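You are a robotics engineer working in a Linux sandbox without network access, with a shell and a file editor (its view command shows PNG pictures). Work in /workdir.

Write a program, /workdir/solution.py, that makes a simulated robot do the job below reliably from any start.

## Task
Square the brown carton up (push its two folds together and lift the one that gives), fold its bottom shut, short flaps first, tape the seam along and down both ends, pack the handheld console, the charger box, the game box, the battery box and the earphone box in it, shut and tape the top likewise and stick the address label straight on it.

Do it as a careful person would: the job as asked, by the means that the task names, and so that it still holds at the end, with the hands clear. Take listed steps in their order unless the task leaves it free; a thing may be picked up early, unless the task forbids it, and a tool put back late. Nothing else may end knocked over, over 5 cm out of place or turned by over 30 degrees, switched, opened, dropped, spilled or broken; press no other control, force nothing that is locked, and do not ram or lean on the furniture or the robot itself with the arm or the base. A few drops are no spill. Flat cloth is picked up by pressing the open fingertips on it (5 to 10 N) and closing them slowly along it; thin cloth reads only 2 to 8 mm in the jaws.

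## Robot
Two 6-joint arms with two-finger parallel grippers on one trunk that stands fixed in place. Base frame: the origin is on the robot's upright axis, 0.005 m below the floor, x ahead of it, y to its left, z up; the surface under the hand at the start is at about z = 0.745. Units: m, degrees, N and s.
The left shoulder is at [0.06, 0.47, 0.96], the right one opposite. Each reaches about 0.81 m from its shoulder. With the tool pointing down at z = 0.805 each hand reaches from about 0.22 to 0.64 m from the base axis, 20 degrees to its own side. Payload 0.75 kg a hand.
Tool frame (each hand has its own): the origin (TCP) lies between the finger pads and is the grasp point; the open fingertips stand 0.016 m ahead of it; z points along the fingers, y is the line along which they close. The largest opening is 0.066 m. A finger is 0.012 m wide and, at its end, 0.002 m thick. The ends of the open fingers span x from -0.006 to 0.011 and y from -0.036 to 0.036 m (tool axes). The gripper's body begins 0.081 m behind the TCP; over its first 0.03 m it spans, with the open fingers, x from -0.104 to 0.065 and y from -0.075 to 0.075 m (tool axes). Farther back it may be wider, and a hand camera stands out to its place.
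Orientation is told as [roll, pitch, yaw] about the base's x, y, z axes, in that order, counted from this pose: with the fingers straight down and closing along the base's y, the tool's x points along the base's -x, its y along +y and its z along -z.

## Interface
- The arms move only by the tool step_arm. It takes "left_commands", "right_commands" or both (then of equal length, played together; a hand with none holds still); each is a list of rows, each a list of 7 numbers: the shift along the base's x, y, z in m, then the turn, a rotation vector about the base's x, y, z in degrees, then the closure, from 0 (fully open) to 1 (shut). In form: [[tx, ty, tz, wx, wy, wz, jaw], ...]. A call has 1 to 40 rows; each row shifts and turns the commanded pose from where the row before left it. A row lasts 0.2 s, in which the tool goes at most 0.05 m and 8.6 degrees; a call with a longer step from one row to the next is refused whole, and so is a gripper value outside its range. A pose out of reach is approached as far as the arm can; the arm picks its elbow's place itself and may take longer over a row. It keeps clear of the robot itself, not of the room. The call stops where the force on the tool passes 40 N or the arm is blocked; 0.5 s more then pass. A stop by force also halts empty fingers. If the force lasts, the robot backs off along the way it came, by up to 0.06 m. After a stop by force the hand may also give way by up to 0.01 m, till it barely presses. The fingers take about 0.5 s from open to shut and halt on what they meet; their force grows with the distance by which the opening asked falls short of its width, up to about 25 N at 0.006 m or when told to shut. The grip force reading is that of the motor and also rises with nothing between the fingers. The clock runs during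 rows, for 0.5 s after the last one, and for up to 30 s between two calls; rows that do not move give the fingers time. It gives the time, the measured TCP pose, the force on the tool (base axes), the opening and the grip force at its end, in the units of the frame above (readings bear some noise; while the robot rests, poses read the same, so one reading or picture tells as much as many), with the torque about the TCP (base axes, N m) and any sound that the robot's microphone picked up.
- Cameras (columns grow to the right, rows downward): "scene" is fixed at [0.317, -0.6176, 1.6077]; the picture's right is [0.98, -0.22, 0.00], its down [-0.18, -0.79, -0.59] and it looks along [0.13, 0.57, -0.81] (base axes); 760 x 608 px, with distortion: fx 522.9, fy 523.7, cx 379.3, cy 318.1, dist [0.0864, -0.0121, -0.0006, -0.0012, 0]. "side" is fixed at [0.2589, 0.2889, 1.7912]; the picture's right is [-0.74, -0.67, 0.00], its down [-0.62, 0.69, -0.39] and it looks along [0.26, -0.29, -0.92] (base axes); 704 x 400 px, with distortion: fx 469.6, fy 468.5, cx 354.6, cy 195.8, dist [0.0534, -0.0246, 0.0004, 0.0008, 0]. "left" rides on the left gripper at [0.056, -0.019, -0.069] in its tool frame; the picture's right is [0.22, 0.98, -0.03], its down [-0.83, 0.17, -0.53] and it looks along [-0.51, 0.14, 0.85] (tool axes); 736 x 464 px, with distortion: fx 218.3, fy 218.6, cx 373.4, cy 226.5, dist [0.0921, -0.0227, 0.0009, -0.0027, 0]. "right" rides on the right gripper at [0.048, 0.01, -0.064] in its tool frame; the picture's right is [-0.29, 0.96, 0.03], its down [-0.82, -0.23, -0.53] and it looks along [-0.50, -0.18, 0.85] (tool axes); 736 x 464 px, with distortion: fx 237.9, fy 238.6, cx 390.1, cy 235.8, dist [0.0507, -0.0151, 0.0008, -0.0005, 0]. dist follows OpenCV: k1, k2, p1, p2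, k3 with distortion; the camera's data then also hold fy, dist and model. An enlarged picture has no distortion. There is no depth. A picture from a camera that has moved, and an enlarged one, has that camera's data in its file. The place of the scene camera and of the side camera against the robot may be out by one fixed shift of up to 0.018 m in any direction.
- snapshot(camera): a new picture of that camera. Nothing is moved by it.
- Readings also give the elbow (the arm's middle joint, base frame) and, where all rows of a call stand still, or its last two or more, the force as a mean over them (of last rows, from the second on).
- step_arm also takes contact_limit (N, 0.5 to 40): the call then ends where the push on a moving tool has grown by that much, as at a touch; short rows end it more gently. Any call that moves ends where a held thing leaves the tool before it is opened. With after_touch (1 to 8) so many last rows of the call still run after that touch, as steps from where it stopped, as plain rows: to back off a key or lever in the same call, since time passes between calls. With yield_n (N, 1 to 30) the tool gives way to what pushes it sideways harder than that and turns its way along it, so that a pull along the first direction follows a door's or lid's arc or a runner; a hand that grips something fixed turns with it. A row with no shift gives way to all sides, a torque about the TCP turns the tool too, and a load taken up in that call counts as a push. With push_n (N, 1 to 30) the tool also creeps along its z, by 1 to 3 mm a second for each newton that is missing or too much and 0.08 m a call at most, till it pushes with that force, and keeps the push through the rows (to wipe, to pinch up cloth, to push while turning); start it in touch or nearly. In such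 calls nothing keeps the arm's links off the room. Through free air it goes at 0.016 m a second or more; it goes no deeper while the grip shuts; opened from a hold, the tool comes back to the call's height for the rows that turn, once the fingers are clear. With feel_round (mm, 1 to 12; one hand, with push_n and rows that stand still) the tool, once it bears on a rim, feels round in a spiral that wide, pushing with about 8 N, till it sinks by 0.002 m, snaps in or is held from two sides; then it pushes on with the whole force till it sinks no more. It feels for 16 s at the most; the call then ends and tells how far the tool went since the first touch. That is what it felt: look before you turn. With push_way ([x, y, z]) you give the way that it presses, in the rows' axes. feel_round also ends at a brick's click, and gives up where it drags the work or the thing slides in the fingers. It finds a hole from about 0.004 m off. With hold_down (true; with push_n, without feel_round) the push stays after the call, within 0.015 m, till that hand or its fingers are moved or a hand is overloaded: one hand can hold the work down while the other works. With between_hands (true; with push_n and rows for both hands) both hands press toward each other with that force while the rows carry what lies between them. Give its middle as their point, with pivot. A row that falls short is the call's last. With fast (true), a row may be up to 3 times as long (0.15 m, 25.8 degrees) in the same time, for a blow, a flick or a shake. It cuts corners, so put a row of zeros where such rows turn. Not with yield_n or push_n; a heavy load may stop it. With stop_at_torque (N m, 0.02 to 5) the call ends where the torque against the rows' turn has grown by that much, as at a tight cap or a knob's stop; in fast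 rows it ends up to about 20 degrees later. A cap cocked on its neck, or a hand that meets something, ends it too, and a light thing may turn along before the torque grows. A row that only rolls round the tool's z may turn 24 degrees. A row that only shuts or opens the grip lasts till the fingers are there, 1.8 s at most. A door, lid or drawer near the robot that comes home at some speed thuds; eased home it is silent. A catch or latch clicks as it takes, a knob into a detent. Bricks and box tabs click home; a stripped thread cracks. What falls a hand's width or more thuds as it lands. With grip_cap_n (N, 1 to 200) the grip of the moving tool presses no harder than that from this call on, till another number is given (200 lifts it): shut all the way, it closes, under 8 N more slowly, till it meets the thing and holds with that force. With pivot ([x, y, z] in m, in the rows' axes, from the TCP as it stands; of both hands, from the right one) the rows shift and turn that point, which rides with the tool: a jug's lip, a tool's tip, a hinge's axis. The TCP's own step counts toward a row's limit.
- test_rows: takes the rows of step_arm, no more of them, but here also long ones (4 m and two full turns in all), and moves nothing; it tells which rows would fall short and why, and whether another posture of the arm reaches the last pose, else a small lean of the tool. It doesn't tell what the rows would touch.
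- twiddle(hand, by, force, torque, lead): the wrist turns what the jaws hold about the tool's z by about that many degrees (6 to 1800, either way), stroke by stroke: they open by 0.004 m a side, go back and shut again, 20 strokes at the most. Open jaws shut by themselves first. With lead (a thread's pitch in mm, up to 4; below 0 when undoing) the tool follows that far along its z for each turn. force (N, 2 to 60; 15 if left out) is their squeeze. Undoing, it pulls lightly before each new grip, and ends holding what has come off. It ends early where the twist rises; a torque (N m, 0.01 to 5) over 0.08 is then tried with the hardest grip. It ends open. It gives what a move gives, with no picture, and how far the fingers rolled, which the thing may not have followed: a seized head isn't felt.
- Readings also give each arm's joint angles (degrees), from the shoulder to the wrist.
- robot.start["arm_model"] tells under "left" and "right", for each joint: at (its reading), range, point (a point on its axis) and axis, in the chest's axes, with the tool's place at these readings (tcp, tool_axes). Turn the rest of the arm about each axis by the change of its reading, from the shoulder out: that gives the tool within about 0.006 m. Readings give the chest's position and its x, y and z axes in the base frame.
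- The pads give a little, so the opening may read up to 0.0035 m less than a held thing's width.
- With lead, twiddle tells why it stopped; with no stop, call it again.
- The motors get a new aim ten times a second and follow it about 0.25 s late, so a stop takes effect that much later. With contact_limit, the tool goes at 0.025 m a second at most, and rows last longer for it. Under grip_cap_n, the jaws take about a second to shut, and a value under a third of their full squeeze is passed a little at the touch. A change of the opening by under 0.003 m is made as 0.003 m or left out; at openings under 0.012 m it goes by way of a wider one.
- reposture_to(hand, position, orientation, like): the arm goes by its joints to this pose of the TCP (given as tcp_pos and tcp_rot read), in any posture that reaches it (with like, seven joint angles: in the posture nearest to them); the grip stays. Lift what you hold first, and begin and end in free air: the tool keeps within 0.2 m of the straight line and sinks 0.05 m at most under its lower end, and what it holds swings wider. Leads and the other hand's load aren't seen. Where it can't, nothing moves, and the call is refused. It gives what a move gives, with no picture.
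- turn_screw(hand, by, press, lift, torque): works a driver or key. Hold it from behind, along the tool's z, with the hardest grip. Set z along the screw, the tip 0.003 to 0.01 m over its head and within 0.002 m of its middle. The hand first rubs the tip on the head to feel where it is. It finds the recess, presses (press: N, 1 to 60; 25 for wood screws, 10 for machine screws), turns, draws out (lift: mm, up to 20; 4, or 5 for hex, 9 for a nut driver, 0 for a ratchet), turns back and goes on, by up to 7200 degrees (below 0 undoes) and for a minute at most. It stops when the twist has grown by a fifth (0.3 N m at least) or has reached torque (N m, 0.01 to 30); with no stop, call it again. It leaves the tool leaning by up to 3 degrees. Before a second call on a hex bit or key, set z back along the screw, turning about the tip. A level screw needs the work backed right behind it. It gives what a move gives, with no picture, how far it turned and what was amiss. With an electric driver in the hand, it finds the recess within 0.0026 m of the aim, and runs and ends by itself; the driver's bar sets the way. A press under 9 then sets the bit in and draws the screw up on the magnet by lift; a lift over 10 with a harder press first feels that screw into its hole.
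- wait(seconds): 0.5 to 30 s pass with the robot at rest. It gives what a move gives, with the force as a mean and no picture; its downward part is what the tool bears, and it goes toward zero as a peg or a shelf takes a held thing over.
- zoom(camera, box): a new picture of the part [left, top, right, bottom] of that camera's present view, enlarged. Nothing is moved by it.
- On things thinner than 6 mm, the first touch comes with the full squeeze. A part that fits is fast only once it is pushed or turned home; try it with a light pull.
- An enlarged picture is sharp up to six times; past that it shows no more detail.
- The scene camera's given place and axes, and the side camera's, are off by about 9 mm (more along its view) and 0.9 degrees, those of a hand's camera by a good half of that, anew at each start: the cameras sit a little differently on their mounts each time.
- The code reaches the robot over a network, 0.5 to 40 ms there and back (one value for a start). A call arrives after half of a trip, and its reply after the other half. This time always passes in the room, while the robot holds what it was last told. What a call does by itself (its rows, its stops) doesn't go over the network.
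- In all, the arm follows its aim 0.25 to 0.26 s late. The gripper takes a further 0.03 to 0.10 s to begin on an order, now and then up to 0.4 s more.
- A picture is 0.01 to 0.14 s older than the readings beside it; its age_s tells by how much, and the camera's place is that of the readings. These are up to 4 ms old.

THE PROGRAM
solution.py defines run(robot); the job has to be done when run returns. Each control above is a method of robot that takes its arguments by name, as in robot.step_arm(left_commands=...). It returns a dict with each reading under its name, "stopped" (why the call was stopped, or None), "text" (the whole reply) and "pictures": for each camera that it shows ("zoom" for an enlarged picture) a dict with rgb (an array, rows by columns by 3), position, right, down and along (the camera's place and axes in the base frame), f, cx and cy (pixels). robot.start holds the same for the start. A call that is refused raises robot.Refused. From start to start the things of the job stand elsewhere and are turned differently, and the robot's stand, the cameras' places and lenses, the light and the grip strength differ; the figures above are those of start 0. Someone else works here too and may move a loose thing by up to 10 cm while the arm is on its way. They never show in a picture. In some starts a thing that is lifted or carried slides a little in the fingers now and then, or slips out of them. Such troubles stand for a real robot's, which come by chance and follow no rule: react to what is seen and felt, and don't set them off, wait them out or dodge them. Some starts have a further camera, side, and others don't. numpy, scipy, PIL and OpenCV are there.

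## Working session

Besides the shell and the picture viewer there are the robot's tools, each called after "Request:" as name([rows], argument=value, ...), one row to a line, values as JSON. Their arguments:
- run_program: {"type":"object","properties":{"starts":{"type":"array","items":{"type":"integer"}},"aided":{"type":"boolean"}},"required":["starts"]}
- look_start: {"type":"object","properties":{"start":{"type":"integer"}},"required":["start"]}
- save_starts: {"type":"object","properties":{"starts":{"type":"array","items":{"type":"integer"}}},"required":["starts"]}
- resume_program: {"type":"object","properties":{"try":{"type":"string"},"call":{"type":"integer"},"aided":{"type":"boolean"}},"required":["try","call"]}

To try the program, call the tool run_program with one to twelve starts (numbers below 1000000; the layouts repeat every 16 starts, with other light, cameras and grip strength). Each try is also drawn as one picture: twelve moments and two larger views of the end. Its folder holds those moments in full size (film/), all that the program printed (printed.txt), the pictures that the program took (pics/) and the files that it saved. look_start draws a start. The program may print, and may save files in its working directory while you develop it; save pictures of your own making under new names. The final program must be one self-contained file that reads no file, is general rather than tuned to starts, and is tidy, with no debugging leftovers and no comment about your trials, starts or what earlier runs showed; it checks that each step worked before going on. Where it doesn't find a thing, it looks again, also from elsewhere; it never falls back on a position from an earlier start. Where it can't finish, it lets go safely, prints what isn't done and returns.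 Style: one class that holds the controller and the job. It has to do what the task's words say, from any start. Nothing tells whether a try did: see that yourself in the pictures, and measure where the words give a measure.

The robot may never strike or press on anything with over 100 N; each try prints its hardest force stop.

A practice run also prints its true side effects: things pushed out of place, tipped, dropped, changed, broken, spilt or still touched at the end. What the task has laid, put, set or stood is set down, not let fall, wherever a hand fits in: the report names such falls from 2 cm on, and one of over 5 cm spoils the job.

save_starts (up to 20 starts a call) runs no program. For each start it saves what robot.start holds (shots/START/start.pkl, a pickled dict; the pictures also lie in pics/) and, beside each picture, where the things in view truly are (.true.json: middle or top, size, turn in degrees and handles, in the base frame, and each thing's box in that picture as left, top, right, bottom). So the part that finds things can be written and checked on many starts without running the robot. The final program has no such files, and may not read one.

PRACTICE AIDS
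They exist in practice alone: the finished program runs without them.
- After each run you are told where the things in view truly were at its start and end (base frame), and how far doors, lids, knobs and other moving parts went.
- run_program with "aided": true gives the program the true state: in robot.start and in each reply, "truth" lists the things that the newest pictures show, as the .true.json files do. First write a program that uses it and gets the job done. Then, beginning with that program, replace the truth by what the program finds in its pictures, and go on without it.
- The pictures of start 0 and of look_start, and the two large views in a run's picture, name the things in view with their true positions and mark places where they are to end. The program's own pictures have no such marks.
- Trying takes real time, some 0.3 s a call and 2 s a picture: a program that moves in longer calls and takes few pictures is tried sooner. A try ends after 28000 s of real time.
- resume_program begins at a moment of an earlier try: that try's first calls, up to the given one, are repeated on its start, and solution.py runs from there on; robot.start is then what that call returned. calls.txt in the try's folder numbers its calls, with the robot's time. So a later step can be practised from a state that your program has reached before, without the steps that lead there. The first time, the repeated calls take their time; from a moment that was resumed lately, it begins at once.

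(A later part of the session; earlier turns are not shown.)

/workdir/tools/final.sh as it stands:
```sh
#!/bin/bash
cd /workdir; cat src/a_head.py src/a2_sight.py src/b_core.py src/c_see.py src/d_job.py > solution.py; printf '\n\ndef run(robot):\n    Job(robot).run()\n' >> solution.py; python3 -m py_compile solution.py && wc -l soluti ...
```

```bash
cd /workdir && for s in 5012 5013 320012; do echo "### $s"; sed -n '/== long2/,/== tape2/p' runs/127_start$s/log.txt | head -16 | sed -E 's/(backB|frontB|leftB|rightB|backW|leftW|rightW)=[0-9-]+ ?//g' | cut -c1-260; done
```

```text
### 5012
== long2 call 426 t 736 cpu 69
   427 l [450, 106, 860] err [0, 1, -1] F [-6, 3, -2] w66.0/0 q3 59 r [450, -143, 881] err [-1, -1, 0] F [1, -1, -1] w0.0/26 q3 70 backT=-62 frontT=-63 leftT=84 rightT=61 C[442, 5, 801] -40/90
   428 r [449, -144, 841] err [-2, -2, -10] F [3, 3, 8] w0.0/25 q3 72 backT=-62 frontT=-63 rightT=104 C[443, 2, 801] -41/90
   429 l [370, 10, 846] err [4, 6, -10] F [-1, 5, 1] w66.0/0 q3 68 backT=-62 frontT=-5 leftT=84 rightT=119 C[384, -12, 801] -19/90
   430 r [283, -172, 859] err [1, 1, 0] F [-1, -1, 0] w66.0/0 q3 134 backT=-85 frontT=-5 leftT=84 rightT=68 C[383, -12, 801] -19/90
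   431 r [372, -66, 847] err [-1, -4, -9] F [3, 2, 2] w65.6/0 q3 102 backT=-62 frontT=-5 leftT=89 rightT=68 C[381, -14, 801] -19/90
   433 l [393, 34, 905] err [1, -1, 2] F [1, -1, -1] w66.0/0 q3 65 r [349, -92, 901] err [1, 0, -1] F [1, 0, -1] w66.0/0 q3 109 backT=-62 frontT=-5 leftT=84 rightT=68 C[380, -15, 801] -19/90
   434 l [327, 214, 1063] err [0, -1, -1] F [1, 1, -1] w66.0/0 q3 93 r [325, -183, 1040] err [-1, -1, -1] F [2, 2, 0] w66.0/0 q3 80 backT=-62 frontT=-5 leftT=84 rightT=68 C[380, -15, 801] -19/90
  carton [363, -87, -19, 1, 81, 70, -5, -61] err [5, 1, 0, 0, -4, 2, 1, 1] [0.21, 0.23, 0.22, 0.27, 0.28, 0.23, 0.24, 0.34, 0.3, 0.28, 0.28, 0.27, 0.28] #77
   439 l [235, -44, 826] err [-1, 0, 0] F [0, 0, 0] w0.0/25 q3 90 r [492, -129, 827] err [3, 1, 1] F [2, 1, -1] w0.0/22 q3 58 frontT=-5 leftT=84 rightT=68 C[380, -15, 801] -19/90
   440 l [294, 31, 826] err [1, 1, 0] F [1, 0, 0] w0.0/25 q3 106 r [504, -141, 825] err [0, 1, -1] F [0, 0, 0] w0.0/23 q3 58 frontT=-5 leftT=84 rightT=67 C[441, 2, 801] -40/90
   441 l [288, 34, 958] err [-2, 1, 2] F [0, -2, 1] w0.0/25 q3 97 r [507, -146, 956] err [-1, -1, 1] F [2, 0, 0] w0.0/23 q3 58 backT=-62 frontT=-5 leftT=84 rightT=67 C[441, 2, 801] -40/90
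   442 l [323, 211, 1066] err [1, 1, -1] F [1, -2, 0] w65.6/0 q3 94 r [321, -186, 1038] err [-1, 0, 0] F [0, 0, -1] w65.6/0 q3 78 backT=-62 frontT=-5 leftT=84 rightT=67 C[441, 2, 801] -40/90
  carton [397, -56, -41, 2, 85, 70, -6, -61] err [5, 2, 0, 0, 0, 2, -1, 1] [0.36] #78
   447 l [451, 102, 862] err [1, 1, 1] F [-4, 1, -1] w65.6/0 q3 56 r [449, -145, 881] err [2, 0, 0] F [0, 0, -1] w0.0/26 q3 72 backT=-62 frontT=-5 leftT=84 rightT=67 C[441, 2, 801] -40/90
   448 r [444, -149, 840] err [-4, -3, -11] F [4, 4, 6] w0.0/25 q3 74 backT=-62 frontT=-5 rightT=110 C[441, 0, 801] -41/90
### 5013
== long2 call 396 t 696 cpu 69
   397 l [450, 104, 862] err [0, 0, 3] F [0, 1, -1] w65.9/0 q3 60 r [455, -143, 879] err [1, 0, 0] F [1, 1, -1] w0.0/23 q3 69 backT=-61 frontT=-63 leftT=85 rightT=60 C[448, 7, 797] -38/90
   398 r [451, -146, 839] err [-3, -3, -10] F [5, 4, 9] w0.0/22 q3 72 backT=-61 frontT=-63 rightT=100 C[449, 4, 797] -39/90
   399 l [369, 1, 857] err [2, 0, 3] F [0, -1, 8] w65.9/0 q3 68 backT=-61 frontT=89 leftT=89 rightT=113 C[426, 4, 797] -32/90
   400 r [283, -175, 855] err [-2, 0, -2] F [-1, -1, -2] w65.9/0 q3 135 backT=-61 frontT=90 leftT=89 rightT=89 C[427, 5, 797] -32/90
   401 r [373, -64, 853] err [-2, 0, -1] F [4, 7, 4] w65.9/0 q3 102 backT=88 frontT=90 leftT=90 rightT=90 C[431, 10, 797] -33/90
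   403 l [394, 33, 902] err [1, 1, 1] F [1, -1, 0] w65.9/0 q3 66 r [350, -95, 902] err [0, 0, 1] F [0, 1, -1] w65.9/0 q3 109 backT=45 frontT=46 leftT=87 rightT=87 C[431, 10, 797] -33/90
   404 l [316, 215, 1054] err [0, 0, 0] F [0, 0, -2] w65.9/0 q3 92 r [329, -186, 1039] err [-1, 1, 1] F [2, 1, -1] w65.9/0 q3 77 backT=45 frontT=46 leftT=87 rightT=87 C[431, 10, 797] -33/90
  carton [389, -56, -33, 1, 89, 90, 47, 47] err [-1, -1, 0, 0, 1, 3, 0, 1] [0.36, 0.3, 0.31, 0.31, 0.32, 0.31, 0.37, 0.3, 0.31, 0.29, 0.3, 0.32, 0.36] #67
== tape2 call 408 t 731 cpu 73
### 320012
== long2 call 460 t 782 cpu 70
   461 l [394, 160, 861] err [0, 0, 2] F [0, 1, -1] w65.9/0 q3 92 r [419, -85, 879] err [-2, -1, 1] F [0, -1, -1] w0.0/21 q3 63 backT=-62 frontT=-62 leftT=84 rightT=71 C[402, 58, 796] -34/90
   462 r [419, -88, 836] err [-3, -4, -12] F [1, 2, 6] w0.0/21 q3 66 backT=-62 frontT=-62 rightT=111 C[403, 56, 796] -34/90
   463 l [321, 50, 855] err [-1, 0, 2] F [2, 0, 9] w65.9/0 q3 95 backT=-62 frontT=88 leftT=89 rightT=119 C[381, 54, 796] -28/90
   464 r [257, -133, 855] err [1, 0, -2] F [-3, -5, 0] w65.7/0 q3 131 backT=-85 frontT=90 leftT=89 rightT=89 C[383, 58, 796] -28/90
   465 r [335, -16, 846] err [0, -2, -7] F [2, 3, 1] w66.0/0 q3 97 backT=-62 frontT=90 leftT=91 rightT=90 C[385, 60, 796] -28/90
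   467 l [344, 84, 899] err [1, 0, -1] F [0, 1, -1] w65.9/0 q3 95 r [315, -46, 900] err [1, 1, 0] F [0, 0, -1] w66.0/0 q3 104 backT=-62 frontT=46 leftT=86 rightT=86 C[385, 60, 796] -28/90
   468 l [323, 212, 1058] err [1, -1, 1] F [0, -1, -1] w65.9/0 q3 91 r [310, -175, 1047] err [1, 1, 2] F [1, 1, 0] w66.0/0 q3 78 backT=-62 frontT=46 leftT=86 rightT=86 C[385, 60, 796] -28/90
  carton [350, -4, -28, 1, 86, 90, 47, -60] err [1, 4, 0, 1, -1, 4, 1, 2] [0.31, 0.25, 0.26, 0.26, 0.26, 0.26, 0.31, 0.38, 0.33, 0.31, 0.32, 0.32, 0.31] #84
  !! 473 ["left hand out of reach, approached as far as the arm can: row 29 (row 29: the arm would meet the robot's body; short by 0.004 m and 0.0 degrees)"]
   473 l [230, 57, 826] err [-1, -1, 4] F [0, -1, -2] w0.0/21 q3 118 r [472, -66, 827] err [3, 0, 4] F [2, 2, -1] w0.0/19 q3 58 frontT=46 leftT=86 rightT=86 C[385, 60, 796] -28/90
  MISHAP 473 the arms were stopped: left hand out of reach, approached as far as the arm can: row 29 (row 29: the arm would meet the robot's body; short by 0.004 m and 0.0 degrees)
   473 l [230, 57, 826] err [0, 0, 0] F [0, -2, -1] w0.0/21 q3 117 r [472, -66, 827] err [0, 0, 0] F [-12, -6, 0] w0.0/19 q3 57 frontT=46 leftT=86 rightT=86 C[385, 60, 796] -28/90
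   476 l [230, 58, 826] err [0, 1, 0] F [0, 3, -4] w11.1/0 q3 117 frontT=46 leftT=86 rightT=86 C[385, 60, 796] -28/90
   477 l [234, 66, 894] err [0, 0, -1] F [0, 0, -2] w11.1/0 q3 115 frontT=46 leftT=86 rightT=86 C[385, 60, 796] -28/90
   478 l [238, 76, 960] err [1, 0, 0] F [0, 0, -1] w11.1/0 q3 110 frontT=46 leftT=86 rightT=86 C[385, 60, 796] -28/90
```

```bash
cd /workdir && tools/final.sh && cp solution.py tmp/solution_128.py && rm -rf tmp/src_128 && cp -r src tmp/src_128 && grep -nE "print\(|open\(|pickle|truth" solution.py
```

```text
1525 solution.py
1518:                print(f"Stopped because {failure}. Not done: {', '.join(names[done:])}.")
1521:        print("The carton is packed, taped and labelled.")
```

Request:
run_program(starts=[480001,480002,480008,480009,480015,480012,480000,480003,480005,480006,480010,480011])

```text
start 480001: the program ran to its end; ended at 1027 s after 601 calls; force stops 0; side effects: none; picture: runs/128_start480001/film.png
truly, at the start (base frame, m): brown carton middle [0.496, 0.059, 0.737], turned -115.0 degrees; handheld console middle [0.456, 0.378, 0.753], turned 21.0 degrees; brown carton inside top [0.456, 0.078, 0.813], turned -115.0 degrees; charger box middle [0.499, 0.296, 0.76], turned 163.0 degrees; game box middle [0.57, 0.385, 0.752], turned 83.0 degrees; battery box middle [0.623, 0.263, 0.753], turned 15.0 degrees; earphone box middle [0.651, 0.373, 0.756], turned 165.0 degrees; address label middle [0.408, -0.4, 0.818], turned -96.0 degrees; brown carton back bottom flap middle [0.352, -0.039, 0.746], turned to 0.0 degrees (shut 90.0, open 0.0); brown carton right bottom flap middle [0.34, -0.072, 0.739], turned to -0.0 degrees (shut 90.0, open 0.0); black job board middle [0.568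, 0.354, 0.739], turned -117.0 degrees; brown carton back wall middle [0.432, -0.076, 0.746], turned to 178.0 degrees (shut 90.0, open 0.0); brown carton right wall middle [0.417, -0.108, 0.739], turned to 2.0 degrees (shut 90.0, open 0.0); brown carton front bottom flap middle [0.415, 0.097, 0.737], turned to 0.0 degrees (shut 90.0, open 0.0); brown carton back top flap middle [0.513, -0.114, 0.746], turned to 0.0 degrees (shut 90.0, open 0.0); brown carton right top flap middle [0.494, -0.144, 0.739], turned to -0.0 degrees (shut 90.0, open 0.0)
truly, at the end (base frame, m): brown carton middle [0.517, 0.038, 0.787], turned -67.0 degrees; handheld console middle [0.42, 0.073, 0.752], turned 22.0 degrees; brown carton inside top [0.446, 0.009, 0.743], turned -67.0 degrees; charger box middle [0.418, -0.012, 0.756], turned -158.0 degrees; game box middle [0.501, -0.044, 0.751], turned 19.0 degrees; battery box middle [0.485, 0.025, 0.749], turned 23.0 degrees; earphone box middle [0.479, 0.025, 0.772], turned -158.0 degrees; address label middle [0.423, -0.002, 0.84], turned -157.0 degrees; brown carton left top flap middle [0.419, 0.076, 0.834], turned to 89.9 degrees (shut 90.0, open 0.0); brown carton left wall middle [0.404, 0.112, 0.787], turned to 89.5 degrees (shut 90.0, open 0.0); brown carton back top flap middle [0.411, -0.007, 0.838], turned to 90.2 degrees (shut 90.0, open 0.0); brown carton front top flap middle [0.482, 0.024, 0.838], turned to 90.2 degrees (shut 90.0, open 0.0); brown carton back wall middle [0.376, -0.022, 0.787], turned to 90.5 degrees (shut 90.0, open 0.0); brown carton left bottom flap middle [0.419, 0.076, 0.74], turned to 89.7 degrees (shut 90.0, open 0.0); brown carton right top flap middle [0.475, -0.06, 0.834], turned to 89.9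 degrees (shut 90.0, open 0.0); brown carton back bottom flap middle [0.411, -0.007, 0.737], turned to 90.0 degrees (shut 90.0, open 0.0)
truly, parts that move: brown carton back bottom flap turns from 90 (shut) to 0 (open) degrees: 0 at the start, -2.6 to 90.3 on the way, 90 at the end; brown carton right bottom flap turns from 90 (shut) to 0 (open) degrees: -0 at the start, -0 to 140.8 on the way, 89.7 at the end; brown carton back wall turns from 90 (shut) to 0 (open) degrees: 178 at the start, 45 to 178 on the way, 90.5 at the end; brown carton right wall turns from 90 (shut) to 0 (open) degrees: 2 at the start, 2 to 135 on the way, 89.5 at the end; brown carton front bottom flap turns from 90 (shut) to 0 (open) degrees: 0 at the start, 0 to 90.3 on the way, 90 at the end; brown carton back top flap turns from 90 (shut) to 0 (open) degrees: 0 at the start, -103.4 to 90.3 on the way, 90.2 at the end; brown carton right top flap turns from 90 (shut) to 0 (open) degrees: -0 at the start, -0 to 140.8 on the way, 89.9 at the end; brown carton left bottom flap turns from 90 (shut) to 0 (open) degrees: 0 at the start, 0 to 140.9 on the way, 89.7 at the end
The carton is packed, taped and labelled.

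start 480002: the program ran to its end; ended at 1009 s after 568 calls; force stops 0; side effects: none; picture: runs/128_start480002/film.png
truly, at the start (base frame, m): brown carton middle [0.488, 0.083, 0.747], turned -103.0 degrees; handheld console middle [0.648, 0.497, 0.763], turned -30.0 degrees; brown carton inside top [0.445, 0.094, 0.823], turned -103.0 degrees; charger box middle [0.567, 0.448, 0.769], turned 82.0 degrees; game box middle [0.667, 0.397, 0.761], turned -105.0 degrees; battery box middle [0.543, 0.336, 0.762], turned -75.0 degrees; earphone box middle [0.669, 0.278, 0.765], turned 10.0 degrees; address label middle [0.333, -0.416, 0.828], turned -103.0 degrees; brown carton back bottom flap middle [0.367, -0.042, 0.756], turned to 0.0 degrees (shut 90.0, open 0.0); brown carton right bottom flap middle [0.362, -0.077, 0.749], turned to -0.0 degrees (shut 90.0, open 0.0); brown carton back wall middle [0.453, -0.063, 0.756], turned to 178.0 degrees (shut 90.0, open 0.0); brown carton right wall middle [0.445, -0.097, 0.749], turned to 2.0 degrees (shut 90.0, open 0.0); brown carton front bottom flap middle [0.402, 0.104, 0.747], turned to 0.0 degrees (shut 90.0, open 0.0); brown carton back top flap middle [0.54, -0.083, 0.756], turned to 0.0 degrees (shut 90.0, open 0.0); brown carton left bottom flap middle [0.413, 0.137, 0.753], turned to 0.0 degrees (shut 90.0, open 0.0); brown carton right top flap middle [0.528, -0.116, 0.749], turned to -0.0 degrees (shut 90.0, open 0.0)
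truly, at the end (base frame, m): brown carton middle [0.514, 0.036, 0.797], turned -68.0 degrees; handheld console middle [0.416, 0.071, 0.762], turned 21.0 degrees; brown carton inside top [0.443, 0.007, 0.753], turned -68.0 degrees; charger box middle [0.415, -0.011, 0.764], turned -159.0 degrees; game box middle [0.497, -0.048, 0.76], turned -160.0 degrees; battery box middle [0.479, 0.021, 0.758], turned 22.0 degrees; earphone box middle [0.477, 0.018, 0.779], turned 23.0 degrees; address label middle [0.417, -0.001, 0.85], turned -158.0 degrees; brown carton left top flap middle [0.416, 0.075, 0.844], turned to 89.9 degrees (shut 90.0, open 0.0); brown carton left wall middle [0.401, 0.11, 0.797], turned to 89.4 degrees (shut 90.0, open 0.0); brown carton back top flap middle [0.408, -0.009, 0.848], turned to 90.2 degrees (shut 90.0, open 0.0); brown carton front top flap middle [0.479, 0.022, 0.848], turned to 90.2 degrees (shut 90.0, open 0.0); brown carton left bottom flap middle [0.416, 0.075, 0.75], turned to 89.7 degrees (shut 90.0, open 0.0); brown carton back wall middle [0.372, -0.023, 0.797], turned to 90.6 degrees (shut 90.0, open 0.0); brown carton right top flap middle [0.471, -0.062, 0.844], turned to 89.9 degrees (shut 90.0, open 0.0); label feeder middle [0.356, -0.422, 0.79], turned -103.0 degrees
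truly, parts that move: brown carton back bottom flap turns from 90 (shut) to 0 (open) degrees: 0 at the start, -2.3 to 90.3 on the way, 90 at the end; brown carton right bottom flap turns from 90 (shut) to 0 (open) degrees: -0 at the start, -0 to 140.5 on the way, 89.7 at the end; brown carton back wall turns from 90 (shut) to 0 (open) degrees: 178 at the start, 45 to 178 on the way, 90.6 at the end; brown carton right wall turns from 90 (shut) to 0 (open) degrees: 2 at the start, 2 to 135 on the way, 89.4 at the end; brown carton front bottom flap turns from 90 (shut) to 0 (open) degrees: 0 at the start, 0 to 90.3 on the way, 90 at the end; brown carton back top flap turns from 90 (shut) to 0 (open) degrees: 0 at the start, -106.5 to 90.3 on the way, 90.2 at the end; brown carton left bottom flap turns from 90 (shut) to 0 (open) degrees: 0 at the start, 0 to 141.6 on the way, 89.7 at the end; brown carton right top flap turns from 90 (shut) to 0 (open) degrees: -0 at the start, -0 to 141.3 on the way, 89.9 at the end
The carton is packed, taped and labelled.

start 480008: the program ran to its end; ended at 948 s after 522 calls; force stops 0; side effects: none; picture: runs/128_start480008/film.png
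truly, at the start (base frame, m): brown carton middle [0.452, 0.12, 0.748], turned -93.0 degrees; handheld console middle [0.583, 0.411, 0.764], turned -120.0 degrees; brown carton inside top [0.407, 0.122, 0.825], turned -93.0 degrees; charger box middle [0.527, 0.51, 0.771], turned -109.0 degrees; game box middle [0.475, 0.414, 0.763], turned -74.0 degrees; battery box middle [0.435, 0.529, 0.764], turned 3.0 degrees; earphone box middle [0.363, 0.417, 0.767], turned -28.0 degrees; address label middle [0.435, -0.358, 0.83], turned -85.0 degrees; brown carton back bottom flap middle [0.354, -0.025, 0.757], turned to 0.0 degrees (shut 90.0, open 0.0); brown carton back wall middle [0.443, -0.03, 0.757], turned to 178.0 degrees (shut 90.0, open 0.0); brown carton front bottom flap middle [0.363, 0.125, 0.748], turned to 0.0 degrees (shut 90.0, open 0.0); brown carton left bottom flap middle [0.369, 0.16, 0.755], turned to 0.0 degrees (shut 90.0, open 0.0); brown carton left wall middle [0.454, 0.155, 0.755], turned to 2.0 degrees (shut 90.0, open 0.0); brown carton back top flap middle [0.531, -0.035, 0.757], turned to 0.0 degrees (shut 90.0, open 0.0); brown carton front top flap middle [0.54, 0.114, 0.748], turned to 0.0 degrees (shut 90.0, open 0.0); black job board middle [0.473, 0.452, 0.751], turned 72.0 degrees
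truly, at the end (base frame, m): brown carton middle [0.515, 0.038, 0.799], turned -67.0 degrees; handheld console middle [0.419, 0.07, 0.764], turned -158.0 degrees; brown carton inside top [0.444, 0.009, 0.754], turned -67.0 degrees; charger box middle [0.417, -0.012, 0.767], turned -158.0 degrees; game box middle [0.5, -0.045, 0.763], turned 20.0 degrees; battery box middle [0.483, 0.024, 0.76], turned 22.0 degrees; earphone box middle [0.48, 0.023, 0.783], turned 23.0 degrees; address label middle [0.422, -0.005, 0.851], turned -157.0 degrees; brown carton left top flap middle [0.416, 0.076, 0.846], turned to 90.0 degrees (shut 90.0, open 0.0); brown carton back top flap middle [0.409, -0.008, 0.849], turned to 90.3 degrees (shut 90.0, open 0.0); brown carton left wall middle [0.401, 0.111, 0.799], turned to 89.4 degrees (shut 90.0, open 0.0); brown carton front top flap middle [0.48, 0.023, 0.849], turned to 90.2 degrees (shut 90.0, open 0.0); brown carton back wall middle [0.374, -0.022, 0.799], turned to 90.6 degrees (shut 90.0, open 0.0); brown carton left bottom flap middle [0.416, 0.076, 0.752], turned to 89.7 degrees (shut 90.0, open 0.0); brown carton right top flap middle [0.472, -0.06, 0.846], turned to 90.0 degrees (shut 90.0, open 0.0); brown carton back bottom flap middle [0.409, -0.008, 0.748], turned to 90.0 degrees (shut 90.0, open 0.0)
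truly, parts that move: brown carton back bottom flap turns from 90 (shut) to 0 (open) degrees: 0 at the start, -2.5 to 90.3 on the way, 90 at the end; brown carton back wall turns from 90 (shut) to 0 (open) degrees: 178 at the start, 45 to 178 on the way, 90.6 at the end; brown carton front bottom flap turns from 90 (shut) to 0 (open) degrees: 0 at the start, 0 to 90.3 on the way, 90 at the end; brown carton left bottom flap turns from 90 (shut) to 0 (open) degrees: 0 at the start, 0 to 141.7 on the way, 89.7 at the end; brown carton left wall turns from 90 (shut) to 0 (open) degrees: 2 at the start, 2 to 89.7 on the way, 89.4 at the end; brown carton back top flap turns from 90 (shut) to 0 (open) degrees: 0 at the start, -102.8 to 90.3 on the way, 90.3 at the end; brown carton front top flap turns from 90 (shut) to 0 (open) degrees: 0 at the start, -107.3 to 90.3 on the way, 90.2 at the end; brown carton left top flap turns from 90 (shut) to 0 (open) degrees: 0 at the start, 0 to 141.3 on the way, 90 at the end
The carton is packed, taped and labelled.

start 480009: the program ran to its end; ended at 976 s after 548 calls; force stops 0; side effects: none; picture: runs/128_start480009/film.png
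truly, at the start (base frame, m): brown carton middle [0.445, 0.083, 0.742], turned -89.0 degrees; handheld console middle [0.365, 0.463, 0.758], turned -125.0 degrees; brown carton inside top [0.4, 0.082, 0.819], turned -89.0 degrees; charger box middle [0.446, 0.345, 0.766], turned 147.0 degrees; game box middle [0.476, 0.452, 0.758], turned -5.0 degrees; battery box middle [0.55, 0.344, 0.759], turned -125.0 degrees; earphone box middle [0.582, 0.459, 0.762], turned -120.0 degrees; address label middle [0.39, -0.376, 0.823], turned -91.0 degrees; brown carton back bottom flap middle [0.359, -0.069, 0.751], turned to 0.0 degrees (shut 90.0, open 0.0); brown carton right bottom flap middle [0.363, -0.104, 0.744], turned to -0.0 degrees (shut 90.0, open 0.0); brown carton back wall middle [0.448, -0.067, 0.751], turned to 178.0 degrees (shut 90.0, open 0.0); brown carton right wall middle [0.448, -0.102, 0.744], turned to 2.0 degrees (shut 90.0, open 0.0); brown carton front bottom flap middle [0.356, 0.081, 0.742], turned to 0.0 degrees (shut 90.0, open 0.0); brown carton left bottom flap middle [0.359, 0.116, 0.748], turned to 0.0 degrees (shut 90.0, open 0.0); brown carton left wall middle [0.444, 0.118, 0.748], turned to 2.0 degrees (shut 90.0, open 0.0); brown carton back top flap middle [0.536, -0.065, 0.751], turned to 0.0 degrees (shut 90.0, open 0.0)
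truly, at the end (base frame, m): brown carton middle [0.517, 0.037, 0.792], turned -68.0 degrees; handheld console middle [0.419, 0.073, 0.757], turned -157.0 degrees; brown carton inside top [0.445, 0.009, 0.748], turned -68.0 degrees; charger box middle [0.417, -0.013, 0.762], turned -158.0 degrees; game box middle [0.5, -0.047, 0.757], turned 20.0 degrees; battery box middle [0.479, 0.023, 0.754], turned -158.0 degrees; earphone box middle [0.481, 0.022, 0.779], turned -68.0 degrees; address label middle [0.421, -0.004, 0.845], turned -159.0 degrees; brown carton left top flap middle [0.418, 0.076, 0.839], turned to 89.9 degrees (shut 90.0, open 0.0); brown carton left wall middle [0.404, 0.111, 0.792], turned to 89.4 degrees (shut 90.0, open 0.0); brown carton back top flap middle [0.41, -0.007, 0.843], turned to 90.3 degrees (shut 90.0, open 0.0); brown carton front top flap middle [0.481, 0.023, 0.843], turned to 90.2 degrees (shut 90.0, open 0.0); brown carton left bottom flap middle [0.418, 0.076, 0.746], turned to 89.7 degrees (shut 90.0, open 0.0); brown carton back wall middle [0.375, -0.022, 0.792], turned to 90.6 degrees (shut 90.0, open 0.0); brown carton right top flap middle [0.473, -0.061, 0.839], turned to 89.9 degrees (shut 90.0, open 0.0); brown carton back bottom flap middle [0.41, -0.007, 0.742], turned to 90.0 degrees (shut 90.0, open 0.0)
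truly, parts that move: brown carton back bottom flap turns from 90 (shut) to 0 (open) degrees: 0 at the start, -2.4 to 90.3 on the way, 90 at the end; brown carton right bottom flap turns from 90 (shut) to 0 (open) degrees: -0 at the start, -0 to 141.4 on the way, 89.7 at the end; brown carton back wall turns from 90 (shut) to 0 (open) degrees: 178 at the start, 45 to 178 on the way, 90.6 at the end; brown carton right wall turns from 90 (shut) to 0 (open) degrees: 2 at the start, 2 to 135 on the way, 89.4 at the end; brown carton front bottom flap turns from 90 (shut) to 0 (open) degrees: 0 at the start, 0 to 90.3 on the way, 90 at the end; brown carton left bottom flap turns from 90 (shut) to 0 (open) degrees: 0 at the start, 0 to 141.4 on the way, 89.7 at the end; brown carton left wall turns from 90 (shut) to 0 (open) degrees: 2 at the start, 2 to 90.5 on the way, 89.4 at the end; brown carton back top flap turns from 90 (shut) to 0 (open) degrees: 0 at the start, -104.9 to 90.3 on the way, 90.3 at the end
The carton is packed, taped and labelled.

start 480015: the program ran to its end; ended at 937 s after 522 calls; force stops 0; side effects: none; picture: runs/128_start480015/film.png
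truly, at the start (base frame, m): brown carton middle [0.497, 0.157, 0.744], turned -90.0 degrees; handheld console middle [0.388, 0.399, 0.76], turned 83.0 degrees; brown carton inside top [0.453, 0.157, 0.821], turned -90.0 degrees; charger box middle [0.508, 0.376, 0.767], turned -102.0 degrees; game box middle [0.46, 0.48, 0.759], turned 156.0 degrees; battery box middle [0.622, 0.388, 0.76], turned 178.0 degrees; earphone box middle [0.575, 0.475, 0.763], turned -55.0 degrees; address label middle [0.415, -0.35, 0.826], turned -85.0 degrees; black job board middle [0.505, 0.437, 0.746], turned -73.0 degrees; brown carton back bottom flap middle [0.408, 0.007, 0.753], turned to 0.0 degrees (shut 90.0, open 0.0); brown carton right bottom flap middle [0.411, -0.028, 0.747], turned to -0.0 degrees (shut 90.0, open 0.0); brown carton left bottom flap middle [0.412, 0.192, 0.751], turned to 0.0 degrees (shut 90.0, open 0.0); brown carton front bottom flap middle [0.408, 0.157, 0.744], turned to 0.0 degrees (shut 90.0, open 0.0); brown carton back wall middle [0.496, 0.007, 0.753], turned to 178.0 degrees (shut 90.0, open 0.0); brown carton left wall middle [0.497, 0.192, 0.751], turned to 2.0 degrees (shut 90.0, open 0.0); brown carton right wall middle [0.496, -0.029, 0.747], turned to 2.0 degrees (shut 90.0, open 0.0)
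truly, at the end (base frame, m): brown carton middle [0.509, 0.045, 0.795], turned -67.0 degrees; handheld console middle [0.41, 0.078, 0.759], turned 20.0 degrees; brown carton inside top [0.438, 0.016, 0.75], turned -67.0 degrees; charger box middle [0.409, -0.003, 0.762], turned -158.0 degrees; game box middle [0.495, -0.038, 0.758], turned -158.0 degrees; battery box middle [0.476, 0.029, 0.755], turned -158.0 degrees; earphone box middle [0.474, 0.028, 0.777], turned -67.0 degrees; address label middle [0.412, 0.007, 0.847], turned -158.0 degrees; brown carton left top flap middle [0.411, 0.083, 0.842], turned to 90.0 degrees (shut 90.0, open 0.0); brown carton left wall middle [0.395, 0.118, 0.795], turned to 89.1 degrees (shut 90.0, open 0.0); brown carton back top flap middle [0.403, -0.001, 0.845], turned to 90.3 degrees (shut 90.0, open 0.0); brown carton front top flap middle [0.474, 0.031, 0.845], turned to 90.2 degrees (shut 90.0, open 0.0); brown carton back wall middle [0.368, -0.015, 0.795], turned to 90.9 degrees (shut 90.0, open 0.0); brown carton left bottom flap middle [0.411, 0.083, 0.748], turned to 89.7 degrees (shut 90.0, open 0.0); brown carton right top flap middle [0.466, -0.053, 0.842], turned to 90.0 degrees (shut 90.0, open 0.0); brown carton back bottom flap middle [0.403, -0.001, 0.744], turned to 90.0 degrees (shut 90.0, open 0.0)
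truly, parts that move: brown carton back bottom flap turns from 90 (shut) to 0 (open) degrees: 0 at the start, -2.2 to 90.3 on the way, 90 at the end; brown carton right bottom flap turns from 90 (shut) to 0 (open) degrees: -0 at the start, -0 to 140.7 on the way, 89.7 at the end; brown carton left bottom flap turns from 90 (shut) to 0 (open) degrees: 0 at the start, 0 to 141.2 on the way, 89.7 at the end; brown carton front bottom flap turns from 90 (shut) to 0 (open) degrees: 0 at the start, 0 to 90.3 on the way, 90 at the end; brown carton back wall turns from 90 (shut) to 0 (open) degrees: 178 at the start, 45 to 178 on the way, 90.9 at the end; brown carton left wall turns from 90 (shut) to 0 (open) degrees: 2 at the start, 2 to 89.6 on the way, 89.1 at the end; brown carton right wall turns from 90 (shut) to 0 (open) degrees: 2 at the start, 2 to 135 on the way, 89.1 at the end; brown carton left top flap turns from 90 (shut) to 0 (open) degrees: 0 at the start, 0 to 141.1 on the way, 90 at the end
The carton is packed, taped and labelled.

start 480012: the program ran to its end; ended at 980 s after 544 calls; force stops 0; side effects: none; picture: runs/128_start480012/film.png
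truly, at the start (base frame, m): brown carton middle [0.41, 0.162, 0.746], turned -71.0 degrees; handheld console middle [0.452, 0.543, 0.762], turned -89.0 degrees; brown carton inside top [0.368, 0.148, 0.822], turned -71.0 degrees; charger box middle [0.362, 0.587, 0.768], turned -131.0 degrees; game box middle [0.354, 0.485, 0.76], turned 161.0 degrees; battery box middle [0.258, 0.606, 0.761], turned -165.0 degrees; earphone box middle [0.245, 0.484, 0.764], turned 23.0 degrees; address label middle [0.408, -0.341, 0.827], turned -72.0 degrees; brown carton back bottom flap middle [0.376, -0.008, 0.755], turned to 0.0 degrees (shut 90.0, open 0.0); brown carton front bottom flap middle [0.326, 0.133, 0.746], turned to 0.0 degrees (shut 90.0, open 0.0); brown carton right bottom flap middle [0.391, -0.04, 0.748], turned to -0.0 degrees (shut 90.0, open 0.0); brown carton left bottom flap middle [0.318, 0.168, 0.752], turned to 0.0 degrees (shut 90.0, open 0.0); brown carton back wall middle [0.46, 0.021, 0.755], turned to 178.0 degrees (shut 90.0, open 0.0); brown carton right wall middle [0.471, -0.012, 0.748], turned to 2.0 degrees (shut 90.0, open 0.0); brown carton left wall middle [0.399, 0.196, 0.752], turned to 2.0 degrees (shut 90.0, open 0.0); black job board middle [0.349, 0.531, 0.748], turned 93.0 degrees
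truly, at the end (base frame, m): brown carton middle [0.512, 0.036, 0.796], turned -68.0 degrees; handheld console middle [0.41, 0.068, 0.761], turned 21.0 degrees; brown carton inside top [0.44, 0.007, 0.752], turned -68.0 degrees; charger box middle [0.41, -0.014, 0.764], turned 21.0 degrees; game box middle [0.497, -0.051, 0.76], turned -161.0 degrees; battery box middle [0.478, 0.02, 0.757], turned -159.0 degrees; earphone box middle [0.476, 0.021, 0.779], turned 23.0 degrees; address label middle [0.416, -0.002, 0.849], turned -159.0 degrees; brown carton left top flap middle [0.413, 0.075, 0.843], turned to 89.9 degrees (shut 90.0, open 0.0); brown carton left wall middle [0.399, 0.11, 0.796], turned to 89.2 degrees (shut 90.0, open 0.0); brown carton back top flap middle [0.405, -0.009, 0.847], turned to 90.2 degrees (shut 90.0, open 0.0); brown carton front top flap middle [0.476, 0.022, 0.847], turned to 90.2 degrees (shut 90.0, open 0.0); brown carton left bottom flap middle [0.413, 0.075, 0.749], turned to 89.7 degrees (shut 90.0, open 0.0); brown carton back wall middle [0.37, -0.023, 0.796], turned to 90.8 degrees (shut 90.0, open 0.0); brown carton right top flap middle [0.468, -0.062, 0.843], turned to 89.9 degrees (shut 90.0, open 0.0); brown carton back bottom flap middle [0.405, -0.009, 0.746], turned to 90.0 degrees (shut 90.0, open 0.0)
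truly, parts that move: brown carton back bottom flap turns from 90 (shut) to 0 (open) degrees: 0 at the start, -2.4 to 90.3 on the way, 90 at the end; brown carton front bottom flap turns from 90 (shut) to 0 (open) degrees: 0 at the start, -0.6 to 90.3 on the way, 90 at the end; brown carton right bottom flap turns from 90 (shut) to 0 (open) degrees: -0 at the start, -0 to 140.7 on the way, 89.7 at the end; brown carton left bottom flap turns from 90 (shut) to 0 (open) degrees: 0 at the start, 0 to 141.2 on the way, 89.7 at the end; brown carton back wall turns from 90 (shut) to 0 (open) degrees: 178 at the start, 45 to 178 on the way, 90.8 at the end; brown carton right wall turns from 90 (shut) to 0 (open) degrees: 2 at the start, 2 to 135 on the way, 89.2 at the end; brown carton left wall turns from 90 (shut) to 0 (open) degrees: 2 at the start, 2 to 89.6 on the way, 89.2 at the end; brown carton left top flap turns from 90 (shut) to 0 (open) degrees: 0 at the start, 0 to 141 on the way, 89.9 at the end
The carton is packed, taped and labelled.

start 480000: the program ran to its end; ended at 1028 s after 577 calls; force stops 0; side effects: none; picture: runs/128_start480000/film.png
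truly, at the start (base frame, m): brown carton middle [0.402, 0.072, 0.747], turned -82.0 degrees; handheld console middle [0.537, 0.358, 0.763], turned -112.0 degrees; brown carton inside top [0.358, 0.066, 0.824], turned -82.0 degrees; charger box middle [0.614, 0.282, 0.771], turned 17.0 degrees; game box middle [0.645, 0.416, 0.763], turned -106.0 degrees; battery box middle [0.71, 0.264, 0.764], turned -159.0 degrees; earphone box middle [0.721, 0.377, 0.767], turned 164.0 degrees; address label middle [0.314, -0.424, 0.828], turned -101.0 degrees; brown carton back bottom flap middle [0.334, -0.088, 0.756], turned to 0.0 degrees (shut 90.0, open 0.0); brown carton back wall middle [0.422, -0.076, 0.756], turned to 178.0 degrees (shut 90.0, open 0.0); brown carton right bottom flap middle [0.343, -0.122, 0.75], turned to -0.0 degrees (shut 90.0, open 0.0); brown carton front bottom flap middle [0.314, 0.06, 0.747], turned to 0.0 degrees (shut 90.0, open 0.0); brown carton right wall middle [0.427, -0.111, 0.75], turned to 2.0 degrees (shut 90.0, open 0.0); brown carton left bottom flap middle [0.313, 0.096, 0.754], turned to 0.0 degrees (shut 90.0, open 0.0); brown carton left wall middle [0.397, 0.107, 0.754], turned to 2.0 degrees (shut 90.0, open 0.0); brown carton back top flap middle [0.51, -0.064, 0.756], turned to 0.0 degrees (shut 90.0, open 0.0)
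truly, at the end (base frame, m): brown carton middle [0.515, 0.038, 0.798], turned -68.0 degrees; handheld console middle [0.417, 0.071, 0.762], turned -161.0 degrees; brown carton inside top [0.444, 0.008, 0.753], turned -68.0 degrees; charger box middle [0.416, -0.008, 0.766], turned 22.0 degrees; game box middle [0.5, -0.048, 0.762], turned 19.0 degrees; battery box middle [0.48, 0.022, 0.759], turned -159.0 degrees; earphone box middle [0.48, 0.024, 0.783], turned -160.0 degrees; address label middle [0.421, -0.001, 0.85], turned -157.0 degrees; brown carton left top flap middle [0.416, 0.076, 0.844], turned to 89.9 degrees (shut 90.0, open 0.0); brown carton left wall middle [0.401, 0.111, 0.798], turned to 89.3 degrees (shut 90.0, open 0.0); brown carton back top flap middle [0.409, -0.008, 0.848], turned to 90.2 degrees (shut 90.0, open 0.0); brown carton front top flap middle [0.479, 0.023, 0.848], turned to 90.2 degrees (shut 90.0, open 0.0); brown carton left bottom flap middle [0.416, 0.076, 0.751], turned to 89.7 degrees (shut 90.0, open 0.0); brown carton back wall middle [0.373, -0.022, 0.798], turned to 90.7 degrees (shut 90.0, open 0.0); brown carton right top flap middle [0.472, -0.061, 0.844], turned to 89.9 degrees (shut 90.0, open 0.0); label feeder middle [0.338, -0.429, 0.791], turned -101.0 degrees
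truly, parts that move: brown carton back bottom flap turns from 90 (shut) to 0 (open) degrees: 0 at the start, -2.9 to 90.3 on the way, 90 at the end; brown carton back wall turns from 90 (shut) to 0 (open) degrees: 178 at the start, 45 to 178 on the way, 90.7 at the end; brown carton right bottom flap turns from 90 (shut) to 0 (open) degrees: -0 at the start, -0 to 140.4 on the way, 89.7 at the end; brown carton front bottom flap turns from 90 (shut) to 0 (open) degrees: 0 at the start, 0 to 90.3 on the way, 90 at the end; brown carton right wall turns from 90 (shut) to 0 (open) degrees: 2 at the start, 2 to 135 on the way, 89.3 at the end; brown carton left bottom flap turns from 90 (shut) to 0 (open) degrees: 0 at the start, 0 to 141.2 on the way, 89.7 at the end; brown carton left wall turns from 90 (shut) to 0 (open) degrees: 2 at the start, 2 to 90.3 on the way, 89.3 at the end; brown carton back top flap turns from 90 (shut) to 0 (open) degrees: 0 at the start, -105 to 90.3 on the way, 90.2 at the end
The carton is packed, taped and labelled.

start 480003: the program ran to its end; ended at 1038 s after 591 calls; force stops 0; side effects: none; picture: runs/128_start480003/film.png
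truly, at the start (base frame, m): brown carton middle [0.487, 0.044, 0.751], turned -101.0 degrees; handheld console middle [0.553, 0.242, 0.767], turned 154.0 degrees; brown carton inside top [0.444, 0.053, 0.827], turned -101.0 degrees; charger box middle [0.658, 0.319, 0.773], turned -67.0 degrees; game box middle [0.548, 0.349, 0.766], turned -35.0 degrees; battery box middle [0.68, 0.433, 0.767], turned 139.0 degrees; earphone box middle [0.575, 0.472, 0.769], turned -85.0 degrees; address label middle [0.291, -0.361, 0.832], turned -104.0 degrees; brown carton back bottom flap middle [0.371, -0.086, 0.76], turned to 0.0 degrees (shut 90.0, open 0.0); brown carton front bottom flap middle [0.4, 0.061, 0.751], turned to 0.0 degrees (shut 90.0, open 0.0); brown carton left bottom flap middle [0.411, 0.095, 0.757], turned to 0.0 degrees (shut 90.0, open 0.0); brown carton back wall middle [0.458, -0.103, 0.76], turned to 178.0 degrees (shut 90.0, open 0.0); brown carton left wall middle [0.494, 0.079, 0.757], turned to 2.0 degrees (shut 90.0, open 0.0); black job board middle [0.594, 0.367, 0.753], turned -24.0 degrees; red tape gun middle [0.376, -0.26, 0.786], turned -14.0 degrees; brown carton back top flap middle [0.545, -0.12, 0.76], turned to 0.0 degrees (shut 90.0, open 0.0)
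truly, at the end (base frame, m): brown carton middle [0.505, 0.038, 0.801], turned -68.0 degrees; handheld console middle [0.412, 0.071, 0.766], turned -159.0 degrees; brown carton inside top [0.434, 0.009, 0.757], turned -68.0 degrees; charger box middle [0.41, -0.011, 0.769], turned 23.0 degrees; game box middle [0.491, -0.046, 0.765], turned 19.0 degrees; battery box middle [0.473, 0.022, 0.762], turned -158.0 degrees; earphone box middle [0.472, 0.021, 0.784], turned -69.0 degrees; address label middle [0.411, -0.001, 0.854], turned -158.0 degrees; brown carton left top flap middle [0.407, 0.077, 0.848], turned to 89.9 degrees (shut 90.0, open 0.0); brown carton left wall middle [0.392, 0.112, 0.801], turned to 89.1 degrees (shut 90.0, open 0.0); brown carton back top flap middle [0.399, -0.007, 0.852], turned to 90.3 degrees (shut 90.0, open 0.0); brown carton front top flap middle [0.47, 0.024, 0.852], turned to 90.2 degrees (shut 90.0, open 0.0); brown carton back wall middle [0.363, -0.022, 0.801], turned to 90.9 degrees (shut 90.0, open 0.0); brown carton left bottom flap middle [0.407, 0.077, 0.754], turned to 89.7 degrees (shut 90.0, open 0.0); brown carton right top flap middle [0.461, -0.06, 0.848], turned to 89.9 degrees (shut 90.0, open 0.0); label feeder middle [0.314, -0.367, 0.794], turned -104.0 degrees
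truly, parts that move: brown carton back bottom flap turns from 90 (shut) to 0 (open) degrees: 0 at the start, -2.6 to 90.3 on the way, 90 at the end; brown carton front bottom flap turns from 90 (shut) to 0 (open) degrees: 0 at the start, 0 to 90.3 on the way, 90 at the end; brown carton left bottom flap turns from 90 (shut) to 0 (open) degrees: 0 at the start, 0 to 141.3 on the way, 89.7 at the end; brown carton back wall turns from 90 (shut) to 0 (open) degrees: 178 at the start, 45 to 178 on the way, 90.9 at the end; brown carton left wall turns from 90 (shut) to 0 (open) degrees: 2 at the start, 2 to 89.2 on the way, 89.1 at the end; brown carton back top flap turns from 90 (shut) to 0 (open) degrees: 0 at the start, -104.4 to 90.3 on the way, 90.3 at the end; brown carton right bottom flap turns from 90 (shut) to 0 (open) degrees: -0 at the start, -0 to 140.7 on the way, 89.8 at the end; brown carton left top flap turns from 90 (shut) to 0 (open) degrees: 0 at the start, 0 to 141.3 on the way, 89.9 at the end
The carton is packed, taped and labelled.

start 480005: the program ran to its end; ended at 984 s after 548 calls; force stops 0; side effects: none; picture: runs/128_start480005/film.png
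truly, at the start (base frame, m): brown carton middle [0.47, 0.054, 0.746], turned -92.0 degrees; handheld console middle [0.485, 0.475, 0.762], turned 163.0 degrees; brown carton inside top [0.425, 0.055, 0.823], turned -92.0 degrees; charger box middle [0.451, 0.376, 0.769], turned 103.0 degrees; game box middle [0.564, 0.378, 0.761], turned 110.0 degrees; battery box middle [0.482, 0.258, 0.762], turned -174.0 degrees; earphone box middle [0.587, 0.277, 0.765], turned -155.0 degrees; address label middle [0.418, -0.393, 0.828], turned -88.0 degrees; brown carton back bottom flap middle [0.377, -0.093, 0.755], turned to 0.0 degrees (shut 90.0, open 0.0); brown carton right bottom flap middle [0.379, -0.128, 0.749], turned to -0.0 degrees (shut 90.0, open 0.0); brown carton back wall middle [0.465, -0.096, 0.755], turned to 178.0 degrees (shut 90.0, open 0.0); brown carton front bottom flap middle [0.381, 0.057, 0.746], turned to 0.0 degrees (shut 90.0, open 0.0); brown carton left bottom flap middle [0.386, 0.092, 0.753], turned to 0.0 degrees (shut 90.0, open 0.0); brown carton right wall middle [0.464, -0.131, 0.749], turned to 2.0 degrees (shut 90.0, open 0.0); brown carton left wall middle [0.471, 0.089, 0.753], turned to 2.0 degrees (shut 90.0, open 0.0); brown carton back top flap middle [0.554, -0.099, 0.755], turned to 0.0 degrees (shut 90.0, open 0.0)
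truly, at the end (base frame, m): brown carton middle [0.516, 0.041, 0.797], turned -68.0 degrees; handheld console middle [0.422, 0.075, 0.762], turned -156.0 degrees; brown carton inside top [0.445, 0.012, 0.752], turned -68.0 degrees; charger box middle [0.421, -0.01, 0.764], turned -159.0 degrees; game box middle [0.502, -0.045, 0.76], turned -158.0 degrees; battery box middle [0.483, 0.025, 0.758], turned 21.0 degrees; earphone box middle [0.48, 0.026, 0.78], turned -159.0 degrees; address label middle [0.419, 0.001, 0.849], turned -157.0 degrees; brown carton left top flap middle [0.418, 0.08, 0.844], turned to 89.9 degrees (shut 90.0, open 0.0); brown carton left wall middle [0.403, 0.115, 0.797], turned to 89.5 degrees (shut 90.0, open 0.0); brown carton back top flap middle [0.41, -0.004, 0.847], turned to 90.2 degrees (shut 90.0, open 0.0); brown carton front top flap middle [0.481, 0.026, 0.847], turned to 90.2 degrees (shut 90.0, open 0.0); brown carton left bottom flap middle [0.418, 0.08, 0.75], turned to 89.7 degrees (shut 90.0, open 0.0); brown carton back wall middle [0.374, -0.018, 0.797], turned to 90.5 degrees (shut 90.0, open 0.0); brown carton right top flap middle [0.473, -0.057, 0.844], turned to 89.9 degrees (shut 90.0, open 0.0); brown carton back bottom flap middle [0.41, -0.004, 0.746], turned to 90.0 degrees (shut 90.0, open 0.0)
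truly, parts that move: brown carton back bottom flap turns from 90 (shut) to 0 (open) degrees: 0 at the start, -2.2 to 90.3 on the way, 90 at the end; brown carton right bottom flap turns from 90 (shut) to 0 (open) degrees: -0 at the start, -0 to 140.3 on the way, 89.7 at the end; brown carton back wall turns from 90 (shut) to 0 (open) degrees: 178 at the start, 45 to 178 on the way, 90.5 at the end; brown carton front bottom flap turns from 90 (shut) to 0 (open) degrees: 0 at the start, -1.5 to 90.3 on the way, 90 at the end; brown carton left bottom flap turns from 90 (shut) to 0 (open) degrees: 0 at the start, 0 to 142 on the way, 89.7 at the end; brown carton right wall turns from 90 (shut) to 0 (open) degrees: 2 at the start, 2 to 135 on the way, 89.5 at the end; brown carton left wall turns from 90 (shut) to 0 (open) degrees: 2 at the start, 2 to 89.6 on the way, 89.5 at the end; brown carton back top flap turns from 90 (shut) to 0 (open) degrees: 0 at the start, -104.5 to 90.3 on the way, 90.2 at the end
The carton is packed, taped and labelled.

start 480006: the program ran to its end; ended at 939 s after 522 calls; force stops 0; side effects: none; picture: runs/128_start480006/film.png
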